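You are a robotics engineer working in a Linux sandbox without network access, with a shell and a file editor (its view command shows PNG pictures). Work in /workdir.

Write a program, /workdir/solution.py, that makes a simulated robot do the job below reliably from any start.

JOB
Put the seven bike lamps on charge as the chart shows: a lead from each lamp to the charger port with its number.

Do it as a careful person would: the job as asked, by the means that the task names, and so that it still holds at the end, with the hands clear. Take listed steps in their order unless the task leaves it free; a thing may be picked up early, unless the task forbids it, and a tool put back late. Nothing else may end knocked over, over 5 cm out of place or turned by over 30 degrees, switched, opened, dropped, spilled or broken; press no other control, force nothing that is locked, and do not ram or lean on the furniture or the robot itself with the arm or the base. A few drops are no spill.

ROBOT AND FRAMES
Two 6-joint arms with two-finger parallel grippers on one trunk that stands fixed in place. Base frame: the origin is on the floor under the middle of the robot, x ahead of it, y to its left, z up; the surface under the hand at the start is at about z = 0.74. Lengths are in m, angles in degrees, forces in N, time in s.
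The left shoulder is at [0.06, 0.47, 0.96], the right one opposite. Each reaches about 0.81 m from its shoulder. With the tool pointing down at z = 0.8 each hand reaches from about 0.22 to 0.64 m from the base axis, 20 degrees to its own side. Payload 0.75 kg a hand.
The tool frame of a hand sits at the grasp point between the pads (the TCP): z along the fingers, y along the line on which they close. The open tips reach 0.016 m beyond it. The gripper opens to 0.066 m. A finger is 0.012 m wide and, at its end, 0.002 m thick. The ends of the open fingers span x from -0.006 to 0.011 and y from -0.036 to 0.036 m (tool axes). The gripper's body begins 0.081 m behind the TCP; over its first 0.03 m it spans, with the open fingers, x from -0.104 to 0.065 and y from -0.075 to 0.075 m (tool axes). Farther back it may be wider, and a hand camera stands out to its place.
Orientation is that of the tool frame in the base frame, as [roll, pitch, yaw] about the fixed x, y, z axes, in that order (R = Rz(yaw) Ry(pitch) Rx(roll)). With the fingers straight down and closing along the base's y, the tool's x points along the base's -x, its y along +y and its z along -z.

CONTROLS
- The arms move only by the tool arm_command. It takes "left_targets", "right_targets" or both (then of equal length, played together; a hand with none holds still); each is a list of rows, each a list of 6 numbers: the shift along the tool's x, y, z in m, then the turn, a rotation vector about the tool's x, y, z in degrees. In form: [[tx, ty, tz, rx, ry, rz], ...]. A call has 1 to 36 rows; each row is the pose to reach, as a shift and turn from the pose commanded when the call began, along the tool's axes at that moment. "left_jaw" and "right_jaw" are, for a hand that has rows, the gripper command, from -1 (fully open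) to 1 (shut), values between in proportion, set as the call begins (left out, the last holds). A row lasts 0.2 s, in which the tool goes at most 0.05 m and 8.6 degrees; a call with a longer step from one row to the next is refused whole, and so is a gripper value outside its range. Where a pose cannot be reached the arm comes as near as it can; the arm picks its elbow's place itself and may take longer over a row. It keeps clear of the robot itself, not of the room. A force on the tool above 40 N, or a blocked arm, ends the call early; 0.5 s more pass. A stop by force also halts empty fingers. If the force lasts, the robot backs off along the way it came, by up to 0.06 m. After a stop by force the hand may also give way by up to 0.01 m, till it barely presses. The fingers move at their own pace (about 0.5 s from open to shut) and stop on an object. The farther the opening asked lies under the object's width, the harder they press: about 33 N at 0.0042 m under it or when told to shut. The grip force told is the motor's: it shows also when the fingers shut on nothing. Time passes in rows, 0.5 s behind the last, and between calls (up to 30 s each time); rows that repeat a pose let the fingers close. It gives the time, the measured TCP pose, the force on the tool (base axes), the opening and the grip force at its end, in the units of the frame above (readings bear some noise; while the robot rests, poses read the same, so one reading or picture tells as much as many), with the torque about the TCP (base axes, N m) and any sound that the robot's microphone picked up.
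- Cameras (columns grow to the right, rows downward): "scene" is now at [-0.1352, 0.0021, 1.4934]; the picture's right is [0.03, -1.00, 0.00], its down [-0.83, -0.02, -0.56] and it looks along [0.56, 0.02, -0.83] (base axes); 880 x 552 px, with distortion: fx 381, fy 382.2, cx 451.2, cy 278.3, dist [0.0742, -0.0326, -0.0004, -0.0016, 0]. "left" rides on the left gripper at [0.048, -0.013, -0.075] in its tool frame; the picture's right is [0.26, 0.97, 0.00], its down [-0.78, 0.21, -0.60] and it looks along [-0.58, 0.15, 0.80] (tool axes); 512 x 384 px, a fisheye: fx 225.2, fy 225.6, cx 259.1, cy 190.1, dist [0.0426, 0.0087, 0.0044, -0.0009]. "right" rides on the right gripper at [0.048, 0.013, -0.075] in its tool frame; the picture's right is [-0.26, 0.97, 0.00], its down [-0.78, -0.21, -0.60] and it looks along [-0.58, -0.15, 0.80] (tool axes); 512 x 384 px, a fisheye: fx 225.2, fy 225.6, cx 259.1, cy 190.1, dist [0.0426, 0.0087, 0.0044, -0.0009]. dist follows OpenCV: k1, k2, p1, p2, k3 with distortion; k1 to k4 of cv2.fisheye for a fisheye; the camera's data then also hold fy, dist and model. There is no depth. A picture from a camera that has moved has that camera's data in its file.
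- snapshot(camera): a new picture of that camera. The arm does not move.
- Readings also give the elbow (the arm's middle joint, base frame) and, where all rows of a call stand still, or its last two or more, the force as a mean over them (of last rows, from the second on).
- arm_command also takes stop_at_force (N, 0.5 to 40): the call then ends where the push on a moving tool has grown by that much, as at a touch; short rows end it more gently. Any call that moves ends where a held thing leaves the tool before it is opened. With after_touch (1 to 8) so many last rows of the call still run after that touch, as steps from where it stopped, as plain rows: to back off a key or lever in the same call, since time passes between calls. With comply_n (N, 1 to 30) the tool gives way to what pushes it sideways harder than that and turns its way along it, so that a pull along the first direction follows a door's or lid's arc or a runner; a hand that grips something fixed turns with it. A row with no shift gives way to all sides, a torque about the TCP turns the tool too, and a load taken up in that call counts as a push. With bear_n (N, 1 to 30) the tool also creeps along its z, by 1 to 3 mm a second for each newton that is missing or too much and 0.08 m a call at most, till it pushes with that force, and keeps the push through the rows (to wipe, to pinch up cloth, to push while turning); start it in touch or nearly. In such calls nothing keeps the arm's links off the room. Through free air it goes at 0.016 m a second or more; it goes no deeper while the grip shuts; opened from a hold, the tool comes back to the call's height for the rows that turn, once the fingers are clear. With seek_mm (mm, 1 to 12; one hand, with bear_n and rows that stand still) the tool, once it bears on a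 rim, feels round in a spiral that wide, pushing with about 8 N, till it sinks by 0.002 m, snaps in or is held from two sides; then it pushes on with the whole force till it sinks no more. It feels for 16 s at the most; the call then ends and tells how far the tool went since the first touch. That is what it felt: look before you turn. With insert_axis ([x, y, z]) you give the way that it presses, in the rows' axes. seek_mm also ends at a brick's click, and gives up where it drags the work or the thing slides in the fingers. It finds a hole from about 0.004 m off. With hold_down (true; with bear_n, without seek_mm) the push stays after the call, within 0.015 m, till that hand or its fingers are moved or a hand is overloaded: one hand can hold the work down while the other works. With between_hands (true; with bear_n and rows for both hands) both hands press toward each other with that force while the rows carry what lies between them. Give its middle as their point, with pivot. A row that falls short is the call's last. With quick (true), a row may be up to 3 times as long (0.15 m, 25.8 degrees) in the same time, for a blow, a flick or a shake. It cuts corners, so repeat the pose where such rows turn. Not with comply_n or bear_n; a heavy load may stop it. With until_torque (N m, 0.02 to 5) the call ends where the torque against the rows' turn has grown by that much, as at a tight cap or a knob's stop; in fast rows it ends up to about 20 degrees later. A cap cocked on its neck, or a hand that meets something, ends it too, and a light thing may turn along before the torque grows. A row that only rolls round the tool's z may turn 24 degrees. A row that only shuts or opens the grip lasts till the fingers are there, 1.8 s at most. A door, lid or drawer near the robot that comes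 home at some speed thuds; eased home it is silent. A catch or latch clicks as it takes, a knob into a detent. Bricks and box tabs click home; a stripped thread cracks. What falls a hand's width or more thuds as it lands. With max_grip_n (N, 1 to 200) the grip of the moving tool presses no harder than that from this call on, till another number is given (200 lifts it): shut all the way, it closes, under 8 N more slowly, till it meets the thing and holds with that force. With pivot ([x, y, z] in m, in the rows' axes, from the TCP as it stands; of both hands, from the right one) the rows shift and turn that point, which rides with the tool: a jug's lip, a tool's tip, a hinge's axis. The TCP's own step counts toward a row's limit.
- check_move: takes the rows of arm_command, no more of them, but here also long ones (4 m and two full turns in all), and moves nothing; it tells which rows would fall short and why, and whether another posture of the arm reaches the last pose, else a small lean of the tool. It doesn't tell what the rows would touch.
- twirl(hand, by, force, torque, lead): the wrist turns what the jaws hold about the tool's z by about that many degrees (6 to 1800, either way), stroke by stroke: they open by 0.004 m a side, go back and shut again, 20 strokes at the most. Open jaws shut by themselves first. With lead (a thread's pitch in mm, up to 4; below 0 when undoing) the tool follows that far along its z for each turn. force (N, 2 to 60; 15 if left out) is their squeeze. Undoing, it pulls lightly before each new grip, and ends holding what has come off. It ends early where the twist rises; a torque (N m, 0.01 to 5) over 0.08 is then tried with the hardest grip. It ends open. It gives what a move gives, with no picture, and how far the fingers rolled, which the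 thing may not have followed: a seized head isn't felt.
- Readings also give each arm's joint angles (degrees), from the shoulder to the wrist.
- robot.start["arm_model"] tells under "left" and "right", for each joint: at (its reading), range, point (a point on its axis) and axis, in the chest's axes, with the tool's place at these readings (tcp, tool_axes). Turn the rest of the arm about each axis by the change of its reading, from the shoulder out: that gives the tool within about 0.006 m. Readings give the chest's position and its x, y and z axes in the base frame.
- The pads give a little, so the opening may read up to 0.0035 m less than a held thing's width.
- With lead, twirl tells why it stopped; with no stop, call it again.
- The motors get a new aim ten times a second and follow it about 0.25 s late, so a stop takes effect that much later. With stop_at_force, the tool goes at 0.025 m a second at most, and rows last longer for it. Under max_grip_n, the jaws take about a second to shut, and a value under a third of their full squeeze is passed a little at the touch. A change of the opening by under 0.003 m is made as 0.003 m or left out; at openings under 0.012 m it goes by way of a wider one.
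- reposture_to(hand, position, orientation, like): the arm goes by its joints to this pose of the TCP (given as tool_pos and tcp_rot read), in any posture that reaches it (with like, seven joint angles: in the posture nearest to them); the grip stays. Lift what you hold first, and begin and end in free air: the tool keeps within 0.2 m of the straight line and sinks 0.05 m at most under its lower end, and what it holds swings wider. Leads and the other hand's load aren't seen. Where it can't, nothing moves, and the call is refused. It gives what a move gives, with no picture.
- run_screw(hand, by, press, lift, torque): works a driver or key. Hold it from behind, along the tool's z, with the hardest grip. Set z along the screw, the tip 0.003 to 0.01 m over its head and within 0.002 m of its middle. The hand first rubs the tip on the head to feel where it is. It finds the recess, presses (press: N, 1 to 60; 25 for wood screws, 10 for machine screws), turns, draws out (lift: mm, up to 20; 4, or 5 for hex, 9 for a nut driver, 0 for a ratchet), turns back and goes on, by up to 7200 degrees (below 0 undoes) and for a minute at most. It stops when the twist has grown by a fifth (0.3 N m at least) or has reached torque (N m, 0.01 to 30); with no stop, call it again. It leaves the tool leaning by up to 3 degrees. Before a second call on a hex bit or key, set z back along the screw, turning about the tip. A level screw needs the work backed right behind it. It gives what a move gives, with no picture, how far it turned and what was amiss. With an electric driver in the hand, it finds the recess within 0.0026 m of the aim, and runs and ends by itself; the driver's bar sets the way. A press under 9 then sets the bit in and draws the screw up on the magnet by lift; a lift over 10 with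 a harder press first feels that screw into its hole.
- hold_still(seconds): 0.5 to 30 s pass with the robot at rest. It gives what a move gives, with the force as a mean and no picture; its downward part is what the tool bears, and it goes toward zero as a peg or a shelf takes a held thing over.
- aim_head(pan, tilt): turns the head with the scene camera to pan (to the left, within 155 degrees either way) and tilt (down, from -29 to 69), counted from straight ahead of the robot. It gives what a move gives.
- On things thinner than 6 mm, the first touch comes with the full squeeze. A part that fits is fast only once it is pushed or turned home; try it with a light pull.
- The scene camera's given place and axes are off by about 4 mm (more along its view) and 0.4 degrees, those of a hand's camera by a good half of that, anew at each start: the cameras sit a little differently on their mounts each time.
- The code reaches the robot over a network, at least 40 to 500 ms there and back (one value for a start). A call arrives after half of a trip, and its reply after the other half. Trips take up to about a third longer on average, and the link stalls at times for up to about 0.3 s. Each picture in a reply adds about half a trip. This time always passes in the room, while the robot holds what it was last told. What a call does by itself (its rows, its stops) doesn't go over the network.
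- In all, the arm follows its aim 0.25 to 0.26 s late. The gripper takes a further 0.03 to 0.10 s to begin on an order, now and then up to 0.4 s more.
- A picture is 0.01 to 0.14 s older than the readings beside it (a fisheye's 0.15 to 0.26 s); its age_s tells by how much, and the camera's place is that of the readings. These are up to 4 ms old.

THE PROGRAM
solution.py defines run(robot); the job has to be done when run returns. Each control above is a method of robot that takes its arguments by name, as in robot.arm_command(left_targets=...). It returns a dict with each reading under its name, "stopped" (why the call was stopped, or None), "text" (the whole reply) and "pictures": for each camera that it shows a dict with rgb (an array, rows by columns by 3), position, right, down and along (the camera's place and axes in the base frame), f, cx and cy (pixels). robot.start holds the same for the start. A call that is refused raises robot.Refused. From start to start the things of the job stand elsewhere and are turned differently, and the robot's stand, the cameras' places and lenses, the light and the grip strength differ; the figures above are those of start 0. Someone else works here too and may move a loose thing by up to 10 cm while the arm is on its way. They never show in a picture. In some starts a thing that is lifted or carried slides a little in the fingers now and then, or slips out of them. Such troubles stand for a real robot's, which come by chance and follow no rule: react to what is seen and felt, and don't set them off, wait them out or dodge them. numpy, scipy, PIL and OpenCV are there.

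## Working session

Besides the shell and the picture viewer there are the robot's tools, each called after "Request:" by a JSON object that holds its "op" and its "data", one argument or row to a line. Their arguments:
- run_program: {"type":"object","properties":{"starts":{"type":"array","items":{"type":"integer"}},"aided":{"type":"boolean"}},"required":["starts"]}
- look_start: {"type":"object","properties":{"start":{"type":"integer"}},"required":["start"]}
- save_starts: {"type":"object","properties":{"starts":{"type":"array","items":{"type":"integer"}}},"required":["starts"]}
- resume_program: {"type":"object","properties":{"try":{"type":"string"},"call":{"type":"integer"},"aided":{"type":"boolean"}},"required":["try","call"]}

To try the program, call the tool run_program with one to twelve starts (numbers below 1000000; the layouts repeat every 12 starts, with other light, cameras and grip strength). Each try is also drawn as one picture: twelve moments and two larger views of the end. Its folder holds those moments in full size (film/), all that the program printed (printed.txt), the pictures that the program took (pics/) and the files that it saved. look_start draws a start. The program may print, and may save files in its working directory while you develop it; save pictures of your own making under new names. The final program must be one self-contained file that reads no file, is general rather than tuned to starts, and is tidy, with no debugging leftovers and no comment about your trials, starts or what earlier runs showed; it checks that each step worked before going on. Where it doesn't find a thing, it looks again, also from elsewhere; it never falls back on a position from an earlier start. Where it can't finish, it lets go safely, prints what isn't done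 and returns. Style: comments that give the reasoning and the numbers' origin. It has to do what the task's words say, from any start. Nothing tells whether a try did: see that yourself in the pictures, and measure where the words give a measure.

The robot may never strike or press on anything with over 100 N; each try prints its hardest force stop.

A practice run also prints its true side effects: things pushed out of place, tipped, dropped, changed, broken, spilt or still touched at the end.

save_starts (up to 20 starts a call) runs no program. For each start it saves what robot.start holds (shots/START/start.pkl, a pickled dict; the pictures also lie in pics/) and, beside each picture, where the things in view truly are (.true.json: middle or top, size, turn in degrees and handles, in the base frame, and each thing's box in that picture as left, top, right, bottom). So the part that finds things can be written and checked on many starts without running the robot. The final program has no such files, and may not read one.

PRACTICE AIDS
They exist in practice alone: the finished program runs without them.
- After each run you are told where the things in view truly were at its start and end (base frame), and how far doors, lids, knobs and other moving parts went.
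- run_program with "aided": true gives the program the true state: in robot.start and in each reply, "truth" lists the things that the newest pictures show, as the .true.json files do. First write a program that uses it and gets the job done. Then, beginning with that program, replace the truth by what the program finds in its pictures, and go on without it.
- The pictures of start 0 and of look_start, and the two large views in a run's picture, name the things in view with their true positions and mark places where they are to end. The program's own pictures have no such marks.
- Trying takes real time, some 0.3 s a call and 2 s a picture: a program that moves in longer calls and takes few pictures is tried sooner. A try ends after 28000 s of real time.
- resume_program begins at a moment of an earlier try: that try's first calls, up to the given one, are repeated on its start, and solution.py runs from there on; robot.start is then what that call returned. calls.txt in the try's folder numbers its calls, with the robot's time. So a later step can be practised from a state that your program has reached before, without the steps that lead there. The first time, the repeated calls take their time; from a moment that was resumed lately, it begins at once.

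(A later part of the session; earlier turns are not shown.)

```bash
cd /workdir; cat src/5_model.py src/6_hand.py
```

```text
# ---------------------------------------------------------------- arm calibration
class ArmModel:
    """Where a hand and its camera truly are: a Kalman filter, fed with the station's marks as the hand's camera sees them. Its 21
    numbers are the six joints' offsets, the camera mount's shift (mm) and turn, the shift of the station's estimate (mm), and the
    six joints' play, which is forgotten as the arm moves."""
    # Standard deviations at the outset, after the errors that the robot's description gives for joints and cameras.
    SPREAD = np.r_[[1.5, 1.2, 1.5, 3, 2, 3], [2.5] * 3, [0.3] * 3, [6, 5, 1]]
    PLAY = np.array([0.12, 0.1, 0.15, 0.25, 0.25, 0.25])

    def __init__(self, side, start):
        self.side = side
        p, R = read_pose(start, side)
        camera = Camera(start['pictures'][side])
        self.mount_p, self.mount_R = R.T @ (camera.p - p), R.T @ camera.R
        self.x = np.zeros(21)
        self.P = np.diag(np.r_[self.SPREAD, self.PLAY] ** 2)

    def see_fingers(self, raw, gap):
        """The fingers in the picture fix the mount, and with it the grasp point, to 0.4 mm."""
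        shift, match = find_mount(raw.placed(self.mount_p, self.mount_R), gap)
        if match > 0.5:
            self.x[6:9] = shift
            self.P[6:9, 6:9] = np.eye(3) * 0.4 ** 2

    def joints_of(self, camera):
        """The joints' readings when a picture was taken."""
        R = camera.R @ self.mount_R.T
        return inverse(self.side, camera.p - R @ self.mount_p, R)

    def tool(self, q, x=None):
        x = self.x if x is None else x
        p, R = forward(self.side, q + x[:6] + x[15:])
        return p + x[12:15] * MM, R

    def mount(self, x=None):
        x = self.x if x is None else x
        return self.mount_p + x[6:9] * MM, from_rotvec(x[9:12]) @ self.mount_R

    def camera(self, camera, q, x=None):
        (p, R), (mp, mR) = self.tool(q, x), self.mount(x)
        return camera.placed(p + R @ mp, R @ mR)

    def joints_for(self, p, R):
        """The readings at which the tool truly has this pose."""
        return inverse(self.side, p - self.x[12:15] * MM, R) - self.x[:6] - self.x[15:]

    def moved(self, keep):
        """Keep only this share of what is known of the play."""
        self.x[15:] *= keep
        self.P[15:] *= keep
        self.P[:, 15:] *= keep
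        self.P[15:, 15:] += np.diag(self.PLAY ** 2) * (1 - keep ** 2)

    def linearise(self, predict, x):
        base = predict(x)
        return base, np.stack([(predict(x + d) - base) / 0.01 for d in np.eye(21) * 0.01], -1)

    def update(self, predict, seen, noise):
        """An iterated update that discounts stray marks. Gives the new state, its covariance and what is left over in pixels."""
        x, weight = self.x.copy(), np.ones(len(seen))
        for i in range(5):
            base, J = self.linearise(predict, x)
            if i > 1:
                weight = 1 / (1 + (np.linalg.norm(seen - base, axis=1) / (2.5 * noise)) ** 2)
            H = J.reshape(-1, 21)
            K = np.linalg.solve(H @ self.P @ H.T + np.diag(np.repeat(noise ** 2 / weight, 2)), H @ self.P).T
            x = self.x + K @ ((seen - base).ravel() + H @ (x - self.x))
        return x, self.P - K @ H @ self.P, np.linalg.norm(seen - predict(x), axis=1)

    def register(self, raw, q, station, skip=(), least=1):
        """Learn from the marks in a picture, but for those in `skip`, if at least `least` agree. Gives those used. The ports look
        alike, so every pairing of a mark with a patch is tried as a seed, and the one that explains the most wins."""
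        use = np.array([i for i in range(len(MARKS)) if i not in skip])
        points = station.world(MARKS[use])
        base, J = self.linearise(lambda x: self.camera(raw, q, x).project(points), self.x)
        # While the marks' places are unsure by over 6 pixels, look farther and allow more.
        rough = np.sqrt(np.einsum('nai,ij,naj->n', J, self.P, J)).min() > 6
        found = dark_marks(self.camera(raw, q), station, 0.04 if rough else 0.006)
        if len(found) < least:
            return []
        fits = (np.abs(found[None, :, 2:] - MARK_SIZE[use, None]) < MARK_SIZE[use, None] * (0.4 if rough else 0.2) + 1.6 * MM).all(2)
        best = (0, [])
        spread = np.einsum('nai,ij,mbj->namb', J, self.P, J)
        for i, j in zip(*np.nonzero(fits)):
            pairs, cost = self._grow(i, j, base, spread, found[:, :2], fits, 1.0 if rough else 0.35)
            best = max(best, (len(pairs) - cost / 14, pairs))
        if len(best[1]) < least:
            return []
        i, j = np.array(best[1]).T
        # In pixels; a digit's centre is less sharp than a socket's.
        noise = np.where(use[i] >= 14, 0.4, 0.2)
        x, P, miss = self.update(lambda x: self.camera(raw, q, x).project(points[i]), found[j, :2], noise)
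        good = miss < 4 * noise
        if good.sum() < max(least, 0.6 * len(i)):
            return []
        self.x, self.P = x, (P + P.T) / 2
        return sorted(use[i[good]].tolist())

    @staticmethod
    def _grow(i, j, base, spread, seen, fits, noise):
        """From mark `i` at patch `j`, add the surest pair and narrow the others' places by it, over and over. Gives the pairs and
        their misfit. 12 and 20 are wide chi-square gates for two coordinates."""
        n = len(base)
        at, C, fits = base.copy(), spread.reshape(2 * n, 2 * n).copy(), fits.copy()
        pairs, cost = [], 0.0
        while True:
            S = C.reshape(n, 2, n, 2)[np.arange(n), :, np.arange(n)] + noise ** 2 * np.eye(2)
            gap = seen[None] - at[:, None]
            d2 = np.einsum('nma,nab,nmb->nm', gap, np.linalg.inv(S), gap)
            if pairs:
                rank = np.where(fits & (d2 < 12), d2 + np.log(np.linalg.det(S))[:, None], np.inf)
                i, j = np.unravel_index(rank.argmin(), rank.shape)
                if np.isinf(rank[i, j]):
                    return pairs, cost
            elif d2[i, j] > 20:
                return [], 0.0
            K = C[:, 2 * i:2 * i + 2] @ np.linalg.inv(S[i])
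            at, C = at + (K @ gap[i, j]).reshape(n, 2), C - K @ C[2 * i:2 * i + 2]
            fits[i], fits[:, j] = False, False
            pairs.append((i, j))
            cost += d2[i, j]

def read_pose(reply, side):
    """The tool's pose as the motors read it."""
    return np.array(reply[side + '_tool_pos'], float), Rotation.from_euler('xyz', reply[side + '_tcp_rot'], degrees=True).as_matrix()


# ---------------------------------------------------------------- one arm
# The two corners of a fingertip, in tool axes. With the tool leaning forward the heel is the lower one.
HEEL, TOE = np.array([8.1, 0, 16.3]) * MM, np.array([-1.8, 0, 16.0]) * MM
OPEN = 0.066  # the gripper's widest opening
# The lower face of the gripper's body, from the robot's description.
CASING = np.array(list(itertools.product((-0.104, 0, 0.065), (-0.075, 0, 0.075), [-0.078])))

# The (turn, lean) that the tool may take on while a lead hangs from it.
SLANTS = np.array(list(itertools.product(range(-45, 46, 15), range(0, 61, 12))))

def slanted(point, R, tail):
    """The poses, turned and leant away from the attitude `R`, that have the tool's point `tail` at `point`."""
    return [(point - turned @ tail, turned) for turned in (turn('z', yaw) @ R @ turn('y', -lean) for yaw, lean in SLANTS)]

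class Hand:
    """One arm. Poses are true ones unless said otherwise; `aim` is the pose last commanded, as the motors read it."""
    # How far each joint gives under load, in degrees per N m, measured by pressing on the charger.
    GIVE = np.array([0.75, 0.19, 0.11, 0.9, 0.5, 4.0])

    def __init__(self, robot, side):
        self.robot, self.side, self.sign = robot, side, 1 if side == 'left' else -1
        self.model = ArmModel(side, robot.start)
        self.reply = robot.start
        self.aim = read_pose(robot.start, side)
        # By how many degrees each joint stays behind its aim, for the arm's weight and for friction. Both are refined in every
        # free move.
        self.sag = np.array([0, -0.3, 0, 0, 0, 0.0])
        self.drag = np.array([0.13, 0.7, 0.4, 0.25, 0.3, 0.25])
        self.parked = self.shut = self.snapped = self.popped = self.fell_short = False

    def joints(self):
        return inverse(self.side, *read_pose(self.reply, self.side))

    def pose(self):
        return self.model.tool(self.joints())

    def gap(self):
        return self.reply[self.side + '_finger_gap']

    def strain(self, p, R):
        """0 for an easy pose, growing toward a stretched arm, a straight wrist or the robot's plate; infinite out of reach. The
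        limits keep some degrees inside the joints' ranges, and the wrist clear of the trunk."""
        q, wrist = self.model.joints_for(p, R), p - WRIST * R[:, 2]
        elbow, heading = q[2] - CRANK, np.degrees(np.arctan2(-R[0, 1], R[1, 1]))
        if not (20 < elbow < 150 and q[1] < 68 and 14 < q[4] < 100 and abs(q[3]) < 100 and abs(q[5]) < 168
                and abs(q[0] - heading - q[5]) < 120):
            return np.inf
        if np.hypot(wrist[0], max(abs(wrist[1]) - 0.15, 0)) < 0.18:
            return np.inf
        casing = p + CASING @ R.T
        near = np.max((0.175 - casing[:, 0]) * (casing[:, 2] < 0.88), initial=0)
        return (max(50 - elbow, 0) / 14) ** 2 + (max(30 - q[4], 0) / 8) ** 2 + (max(q[1] - 62, 0) / 4) ** 2 + (near / 0.005) ** 2

    def easy_way(self, legs, R_to, tail):
        """For each leg the poses that take the tool's point `tail` through its points, the tool leaning and turning on the way
        as the arm's reach asks and ending in the attitude `R_to`; None if there are none."""
        p, R = self.pose()
        points, ends = [p + R @ tail], [0]
        for leg in legs:
            points += [point for point, _ in between([(point, R) for point in points[-1:] + leg], 0.06, 360)]
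            ends.append(len(points) - 1)
        swing = to_rotvec(R.T @ R_to)
        jumps = 0.3 * (((SLANTS[:, None] - SLANTS[None]) / [15, 12]) ** 2).sum(2)
        plain = np.abs(SLANTS).sum(1).argmin()
        cost, ways = np.where(np.arange(len(SLANTS)) == plain, 0, np.inf), [[] for _ in SLANTS]
        for k in range(1, len(points)):
            poses = slanted(points[k], R @ from_rotvec(swing * k / ends[-1]), tail)
            before = (cost + jumps).argmin(1)
            cost = (cost + jumps).min(1) + [self.strain(*pose) for pose in poses] + np.abs(SLANTS).sum(1) / 200
            ways = [ways[i] + [pose] for i, pose in zip(before, poses)]
        return [ways[plain][first:last] for first, last in zip(ends, ends[1:])] if np.isfinite(cost[plain]) else None

    def command(self, aims, **options):
        """One call through poses as the motors read them. Gives whether it ran to its end. A plug snaps as it goes home and pops
        as it comes out; both sounds are noted."""
        p0, R0 = self.aim
        rows = [np.r_[R0.T @ (p - p0), to_rotvec(R0.T @ R)].tolist() for p, R in aims]
        self.reply = self.robot.arm_command(**{self.side + '_targets': rows}, **options)
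        for sound in re.findall('snap|pop', str(self.reply.get('heard'))):
            self.popped |= sound == 'pop'
            self.snapped = sound == 'snap'
        if 'heard' in self.reply: log('   HEARD', self.reply['heard'])  #DEV
        if self.reply['stopped'] and 'stop_at_force' not in options: log('   STOP', self.side, self.reply['stopped'][:110])  #DEV
        if 'out of reach' in self.reply['text']: log('   SHORT', re.search('row .*', self.reply['text'])[0][:110])  #DEV
        ended = not self.reply['stopped'] and 'out of reach' not in self.reply['text']
        self.aim = aims[-1] if ended else read_pose(self.reply, self.side)
        return ended

    def find_aim(self, *directions):
        """Rows count from the aim, which is unknown after the robot has steered by itself. Any stop sets it to the measured pose,
        and a small step against a contact or the joints' friction brings one."""
        for direction in directions:
            if not self.reply['stopped']:
                p, R = self.aim
                self.command([(p + k * 3 * MM * direction, R) for k in (1, 2, 3)], stop_at_force=0.5)
        if not self.reply['stopped']:
            log('   NO RESYNC')  #DEV
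            self.aim = read_pose(self.reply, self.side)

    def send(self, aims, gap=None, **options):
        """Go through poses as the motors read them; overlong steps and calls are split. Gives whether nothing ended it early."""
        if gap is not None:
            options[self.side + '_jaw'], self.shut = float(1 - 2 * gap / OPEN), gap == 0
        # A call takes 36 rows of 0.05 m and 8.6 degrees at most.
        aims, before = list(between([self.aim] + list(aims), 0.048, 8.2)), self.joints()
        ended = all(self.command(aims[first:first + 36], **options) for first in range(0, len(aims), 36))
        self.fell_short = 'out of reach' in self.reply['text']
        if not ended:
            self.find_aim(UP)
        self.parked = False
        self.model.moved(0.98 * np.exp(-np.abs(self.joints() - before).max() / 25))
        return ended

    def move(self, *poses, step=0.035, free=True, **options):
        """Go through true poses, aiming past each by what the joints' friction and sag will hold back. A move that is not `free`
        may touch something, so nothing is learnt from it."""
        q = self.joints()
        lag, way, aims = inverse(self.side, *self.aim) - q, np.zeros(6), []
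        for p, R in between([self.pose(), *poses], step, 6.5):
            goal = self.model.joints_for(p, R)
            moves = np.abs(goal - q) > 0.03
            way = np.where(moves, np.sign(goal - q), way)
            lag = np.where(moves, self.sag + way * self.drag, lag)
            q = np.where(moves, goal, q)
            aims.append(forward(self.side, q + lag))
        arrived = self.send(aims + aims[-1:], **options)
        if free and arrived:
            miss = np.clip(q - self.joints(), -0.6, 0.6) * (way != 0)
            self.sag += 0.4 * miss
            self.drag = np.maximum(self.drag + 0.15 * miss * way, 0.05)
        return arrived

    def glide(self, poses):
        """Go through `poses` in one call without setting a hanging plug swinging. On its lead it swings once in 1.2 s, or 6 rows,
        and a running mean over just that time cancels the swing; it is taken twice, as the time is not known exactly."""
        fine = np.array([np.r_[p, R.ravel()] for p, R in (self.pose(), *between([self.pose(), *poses], 0.003, 0.6))])
        rows = fine[np.linspace(0, len(fine) - 1, min(len(fine) // 10 + 2, 26)).round().astype(int)]
        for _ in range(2):
            rows = np.lib.stride_tricks.sliding_window_view(np.pad(rows, ((5, 5), (0, 0)), 'edge'), 6, axis=0).mean(2)
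        return self.move(*((row[:3], nearest_rotation(row[3:].reshape(3, 3))) for row in rows[1:]), step=0.045)

    def creep(self, shift):
        """A slow, straight step that keeps the joints' lag as it is."""
        p, R = self.aim
        self.send(between([(p, R), (p + shift, R)], 1.2 * MM, 1))

    def grip(self, gap, lift=0):
        """Set the opening; three rows give the fingers their time."""
        p, R = self.aim
        self.send([(p + lift * UP, R)] * 3, gap=gap)

    def bear(self, inward, force, rows=3, **options):
        """Let the robot push along `inward` by itself, then take the load off. Gives the tool's pose under that load."""
        self.send([self.aim] * rows, bear_n=force, insert_axis=(self.pose()[1].T @ inward).tolist(), **options)
        loaded = self.pose()
        self.find_aim(inward, -inward)
        return loaded

    def press(self, point, direction, steps):
        """Go through (true pose, force) steps, pushing `point` (tool axes) along `direction`, by aiming past each by the joints'
        give. The robot's own bearing lets the soft wrist twist, which jams a plug; this keeps it square."""
        q = self.joints()
        def at(q):
            p, R = self.model.tool(q)
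            return p + R @ point
        levers = np.stack([(at(q + d) - at(q)) / np.radians(0.01) for d in np.eye(6) * 0.01])
        p, R = forward(self.side, q)
        go = inverse(self.side, p + 3 * MM * direction, R) - q
        lag = self.sag + self.drag * np.sign(go) * (np.abs(go) > 0.02 * np.abs(go).max())
        self.send([forward(self.side, self.model.joints_for(*pose) + lag + self.GIVE * (levers @ direction) * force) for pose, force in steps])

    def park(self):
        """Up and out to the hand's own side, clear of the other arm and of the scene camera's view."""
        if not self.parked:
            p, R = self.pose()
            self.move((np.r_[p[:2], max(p[2], TABLE + 0.12)], R), (np.array([0.32, self.sign * 0.38, TABLE + 0.19]), attitude(0, 0)), step=0.045)
            self.parked = True

    def look(self, station, skip=(), least=1):
        """A picture, placed by the arm's model after that has learnt from the station's marks in it."""
        raw = Camera(self.robot.snapshot(camera=self.side)['pictures'][self.side])
        q = self.model.joints_of(raw)
        raw.clear = open_view(raw.placed(*self.model.mount()), self.gap())
        self.marks = self.model.register(raw, q, station, skip, least)
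        return self.model.camera(raw, q)
```

```bash
cd /workdir; cat src/7_track.py; cat devlib.py; cat fuzz.py | head -80
```

```text
# ---------------------------------------------------------------- which plug is which
class Plug:
    """`adrift` is how far it may be from `place` (0: it was seen there since it was last disturbed). `snapped` is what was heard,
    `seated` what was concluded."""
    def __init__(self, kind, place):
        self.kind, self.place, self.pitch = kind, place, 0
        self.lead = self.partner = self.socket = None
        self.snapped = self.seated = False
        self.adrift = self.misses = self.topples = 0

class Lead:
    """Its wide plug, then its lamp's. `layer` counts the order in which the leads were begun, which is how they lie on each
    other. `aside` is how far beside the held plug the other is let down when the lead is laid out."""
    def __init__(self, wide, end):
        self.plugs, self.white = (wide, end), wide.kind.white
        wide.lead, wide.partner, end.lead, end.partner = self, end, self, wide
        self.layer = self.setbacks = self.restarts = 0
        self.aside = 0.06

    def places(self):
        return [plug.place for plug in self.plugs]

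    def ends_in(self):
        return sum(plug.seated for plug in self.plugs)

def distance(a, b):
    return np.hypot(a[0] - b[0], a[1] - b[1])

def apart(a, b):
    """How far a plug has moved between two places; a turn counts by what it moves its ends."""
    return distance(a, b) + 0.02 * np.radians(abs(wrap(a[2] - b[2])))

def doubt(credit):
    """The cost of trusting a sighting."""
    return 25 * max(0.78 - credit, 0)

def pair_up(found):
    """The leads as they were laid out, each with its two plugs side by side, and whether all are sure. The chart shows four black
    leads and three white ones."""
    leads, sure = [], True
    for wide, end, count in ((BLACK_WIDE, ROUND, 4), (WHITE_WIDE, SMALL, 3)):
        wides, ends = (sorted((one for one in found if one[0] is kind), key=lambda one: -one[2])[:count + 2] for kind in (wide, end))
        cost = np.array([[apart(a[1], b[1]) / 0.015 + doubt(a[2]) + doubt(b[2]) for b in ends] for a in wides]).reshape(len(wides), len(ends))
        pairs = sorted(zip(*linear_sum_assignment(cost.clip(max=25))), key=lambda pair: cost[pair])[:count]
        sure &= len(pairs) == count and all(cost[pair] < 7 for pair in pairs)
        leads += [Lead(Plug(*wides[i][:2]), Plug(*ends[j][:2])) for i, j in pairs]
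    return leads, sure

def in_view(cameras, plug):
    """Whether one of the pictures shows the whole of the plug's place."""
    p, R = lying(plug.kind, plug.place)
    ends = p + np.outer([-0.03, 0, 0.025], R[:, 0])
    return any(np.linalg.norm((p - camera.p)[:2]) < 0.8 * (camera.p[2] - TABLE) and camera.sample(ends[None], camera.clear).min() > 0.5
               for camera in cameras)

def identify(plugs, found, cameras, refuted):
    """The likeliest match of the plugs on the table to the things seen: {plug: sighting}. Plugs of a kind look alike, and only
    their history tells whose ends they are. So one that is seen within 6 mm of its place keeps it, a move costs less for one that
    is adrift, and missing one costs more if its place was in view. A sighting that a closer look has `refuted` counts for
    less."""
    things, readings = gather(found), {}
    cost = np.full((len(plugs), len(things) + len(plugs)), 1e3)
    for i, plug in enumerate(plugs):
        for j, thing in enumerate(things):
            one = next((one for one in thing if one.kind is plug.kind), None)
            if one:
                strikes = sum(kind is plug.kind and apart(one.place, place) < 0.012 for kind, place in refuted)
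                credit = one.credit - 0.5 * max(thing[0].credit - one.credit, 0) - 0.11 * strikes
                d = apart(plug.place, one.place)
                moved = 1 + 1.2 * np.log1p(d / 0.01) + d / plug.adrift if plug.adrift else 2 * np.log1p(d / 0.004) + d / 0.05
                cost[i, j] = moved - (0 if strikes else 10 * np.exp(-(d / 0.006) ** 2)) + doubt(credit) - np.clip(50 * (credit - 0.62), 0, 10)
                readings[i, j] = one._replace(credit=credit)
        cost[i, len(things) + i] = 9 if in_view(cameras, plug) else 5
    return {plugs[i]: readings[i, j] for i, j in zip(*linear_sum_assignment(cost)) if j < len(things)}

def strands(places, length=0.21):
    """Points along the cable of a loose lead, which runs about straight back from both plugs to its bend, half its length
    away."""
    return np.array([place[:2] - back * heading_vector(place[2])[:2] for place in places for back in np.arange(0, length + 0.01, 0.015)])

def overlap(places, lead):
    """Whether a lead with its plugs at `places` would lie across this loose one."""
    return np.linalg.norm(strands(places)[:, None] - strands(lead.places()), axis=-1).min() < 0.02

def covered(place, span, face):
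    """How far (above 0) a loose plug lies within the loop of a lead that is plugged in at the two y of `span`. The loop narrows
    away from the station's `face`; 25 mm are added for the fingers."""
    inside = min(place[1] - min(span), max(span) - place[1])
    return inside + 0.025 - 0.4 * max(face - 0.06 - place[0], 0)

def snags(places, span, white, face):
    """For each end of a loose lead, the risk to its other plug if this end goes in first; `span` holds the y of their sockets.
    The cable may come to lie on that plug, or drag it off (from 0.26 m on it is nearly taut). And where the one passes the other
    a loop forms, which rolls a flat plug on its edge once it is drawn tight; a white lead would even have to be crossed back
    again."""
    risks = []
    for first, side in ((0, 1), (1, -1)):
        (_, y_first, _), (x, y, _) = places[first], places[1 - first]
        cable = y_first + (span[first] - y_first) * np.clip((x - face + 0.27) / 0.2, 0, 1)
        loop = 20 if white else first * (0.5 + max(distance((x, y), (face - 0.038, span[first])) - 0.16, 0) / 0.012)
        risks.append(max(0.06 - abs(cable - y), 0) / 0.02 + max(abs(span[first] - y) - 0.26, 0) / 0.05
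                     + loop * (side * (span[first] - y) < 0))
    return risks

def plan(leads, spans, face):
    """Leads of one colour in the order to take them, each with its lamp; `spans` holds each lamp's (y of port, y of lamp). A step
    costs for the loose plugs that it covers, the later sockets that it bars, the length of its ways and its snags. All orders are
    weighed."""
    def cost(lead, lamp, others, later):
        span, places = spans[lamp], [place for other in others for place in other.places()]
        depths = np.array([covered(place, span, face) for place in places])
        cramped = np.array([1 + (abs(place[1]) < abs(np.mean(span))) for place in places])
        barred = sum(min(span) < y < max(span) for other in later for y in spans[other])
        ways = np.abs([place[1] - y for place, y in zip(lead.places(), span)]).clip(max=0.3)
        return (cramped * np.clip(depths / 0.02, 0, 1)) @ (1 + depths / 0.1) + 0.2 * barred + 10 * ways @ ways \
            + 1.5 * len(others) * (ways.max() == 0.3) + 0.25 * min(3, *snags(lead.places(), span, lead.white, face))

    @functools.cache
    def best(leads, lamps):
        ways = [(cost(lead, lamp, leads - {lead}, lamps - {lamp}), (lead, lamp), best(leads - {lead}, lamps - {lamp}))
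                for lead in leads for lamp in lamps]
        return min(((now + later, [step] + steps) for now, step, (later, steps) in ways), key=lambda way: way[0], default=(0, []))
    return best(frozenset(leads), frozenset(spans))[1]
import os, pickle, time, sys
np.set_printoptions(precision=1, suppress=True, linewidth=220)
class dev:
    class Stop(BaseException): pass
    T0, rec, file = time.time(), None, None
    real = staticmethod(lambda: int(time.time() - dev.T0))
    @staticmethod
    def start_number():
        try: return int(os.getcwd().split('start')[-1])
        except ValueError: return 0
    @staticmethod
    def begin(robot):
        try: dev.file = open('log.txt', 'w')
        except OSError: return robot
        dev.rec = dev.Recorder(robot); return dev.rec
    class Recorder:
        def __init__(s, robot):
            s.robot, s.n, s.start, s.Refused = robot, 0, robot.start, robot.Refused; s.put(('start', {}, s.start, 0))
        def put(s, e):
            with open('rec%03d.pkl' % (s.n // 80), 'ab') as f: pickle.dump(e, f)
        def __getattr__(s, name):
            def call(**k):
                t = time.time(); s.n += 1
                try: r = getattr(s.robot, name)(**k)
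                except s.Refused as x: s.put((name, k, str(x), 0)); raise
                s.put((name, k, r, time.time() - t)); return r
            return call
def log(*a):
    if dev.file: print('%4d' % dev.rec.n, *a, file=dev.file, flush=True)
"""Kinematic mock robot + random perception, to shake coding errors out of the control flow."""
import sys, time, pickle, importlib.util, collections; sys.path.insert(0,'/workdir')
import numpy as np, dev
from scipy.spatial.transform import Rotation
spec=importlib.util.spec_from_file_location('sol',sys.argv[3] if len(sys.argv)>3 else '/workdir/solution.py'); m=importlib.util.module_from_spec(spec); spec.loader.exec_module(m)
start=pickle.load(open('/workdir/shots/0/start.pkl','rb'))
class Mock:
    Refused=dev.Refused
    def __init__(s,rng,bad):
        s.start=start; s.rng=rng; s.bad=bad; s.r={k:v for k,v in start.items() if k!='pictures'}; s.r['time']=0; s.pose={h:m.read_pose(start,h) for h in ('left','right')}; s.kind=None; s.n=0
    def arm_command(s,**k):
        h='left' if 'left_targets' in k else 'right'; rows=np.array(k[h+'_targets']); assert 1<=len(rows)<=36 and np.isfinite(rows).all()
        prev=np.zeros(6)
        for row in rows:
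            assert np.linalg.norm(row[:3]-prev[:3])<=0.05 and np.linalg.norm(m.to_rotvec(m.from_rotvec(prev[3:]).T@m.from_rotvec(row[3:])))<=8.6; prev=row
        p,R=s.pose[h]; p,R=p+R@rows[-1,:3],R@m.from_rotvec(rows[-1,3:]); r=dict(s.r); r.pop('heard',None); r['stopped']=None; s.n+=1
        if h+'_jaw' in k:
            j=k[h+'_jaw']; assert -1<=j<=1; g=(1-j)/2*0.066
            if g==0: g=s.kind.width-0.0012 if s.rng.random()>s.bad*.5 else s.rng.choice([0,0.0024,s.kind.height-0.0012,0.0105,s.kind.width+0.001,0.025])
            r[h+'_finger_gap']=g
        elif 0<r[h+'_finger_gap']<0.0175 and s.rng.random()<s.bad*.03: r[h+'_finger_gap']=0; r['stopped']='slip'
        if 'bear_n' in k and 'seek_mm' not in k:
            if s.rng.random()>s.bad: p=p+[0.006,-0.0015*(1 if h=='left' else -1),0]
        elif 'seek_mm' in k:
            if s.rng.random()>s.bad*.5: p=p+[0.008,-0.002*(1 if h=='left' else -1),0]; r['stopped']='sank'
            if s.rng.random()>s.bad*1.5: r['heard']='snap'; r['stopped']='sank'
        elif 'stop_at_force' in k: r['stopped']='force'; p,R=s.pose[h]
        elif sys._getframe(4).f_code.co_name=='press' and sys._getframe(4).f_locals['direction'][0]>=0 and len(rows)>8:
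            p,R=s.pose[h]; p=p+[0.004,0,0]; r['stopped']='blocked'
            if s.rng.random()>s.bad*1.8: r['heard']='snap'
        r['text']='out of reach row 1' if s.rng.random()<s.bad*.02 else ''
        s.pose[h]=p,R; r[h+'_tool_pos']=p.tolist(); r[h+'_tcp_rot']=Rotation.from_matrix(R).as_euler('xyz',degrees=True).tolist(); r['time']+=0.2*len(rows)+.7; s.r=r
        return r
    def snapshot(s,camera): return {'pictures':start['pictures']}
    def aim_head(s,**k): return s.r
RAW=m.Camera(start['pictures']['left'])
def trial(seed):
    rng=np.random.default_rng(seed); bad=[0,0.2,0.5][seed%3]; robot=Mock(rng,bad)
    def look(s,station,skip=(),least=1):
        p,R=s.pose(); s.marks=list(range(10)); return RAW.placed(p+R@s.model.mount_p,R@s.model.mount_R)
    m.Hand.look=look
    J=m.Job
    def survey(s):
        s.ports=np.array([1,0,3,2,5,6,4]); s.leads=[]
        for w,y in zip((0,1,0,0,1,0,1),(.35,.24,.14,.04,-.06,-.15,-.27)):
            x,h=rng.uniform(.39,.49),rng.uniform(-35,35)
            a,b=m.Plug(m.WHITE_WIDE if w else m.BLACK_WIDE,np.array([x,y,h])),m.Plug(m.SMALL if w else m.ROUND,np.array([x,y-.04,h])); s.leads.append(m.Lead(a,b))
    def find_station(s): s.station=m.Station(.52,.01,0); s.numbers=m.Numbers(s.station)
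    def locate(s,plug,everywhere=False):
        s.heed_pops(); robot.kind=plug.kind; s.from_above(min(plug.place[0],.46),plug.place[1],.19)
        for plug in [q for q in (plug,plug.partner) if q.adrift and not q.seated]: plug.place=plug.place+rng.normal(size=3)*[.01,.02,20+80*bad]; plug.place[0]=min(plug.place[0],.49); plug.place[2]=m.wrap(plug.place[2]); plug.adrift=0
        return rng.random()>bad*.05
    J.look_down=lambda s,x,y,h=.19: s.from_above(x,y,h)
    J.survey,J.find_station,J.locate=survey,find_station,locate
    def fit_plug(camera,kind,pose,guess,spread,rounds=7): robot.kind=kind; return np.array(guess,float),0.9 if rng.random()>bad*.3 else 0.3
    m.fit_plug=fit_plug; m.clutter=lambda c,own=0:np.zeros_like(c.grey)
    if hasattr(m,'dev'): m.dev.begin=lambda r:r
    if len(sys.argv)>4: m.log=lambda *a: print(*a) if str(a[0])[:4] in ('HOIS','read','NORE','GIVE','plan','ROOM','== c','-- s','spot','SETB','REST','NUDG') else None
    m.run(robot); print('seed',seed,'bad',bad,'calls',robot.n,'sim %.0f'%robot.r['time'])
for seed in range(int(sys.argv[1]),int(sys.argv[2])):
    t=time.time(); trial(seed); print('  cpu %.0f'%(time.time()-t))
```

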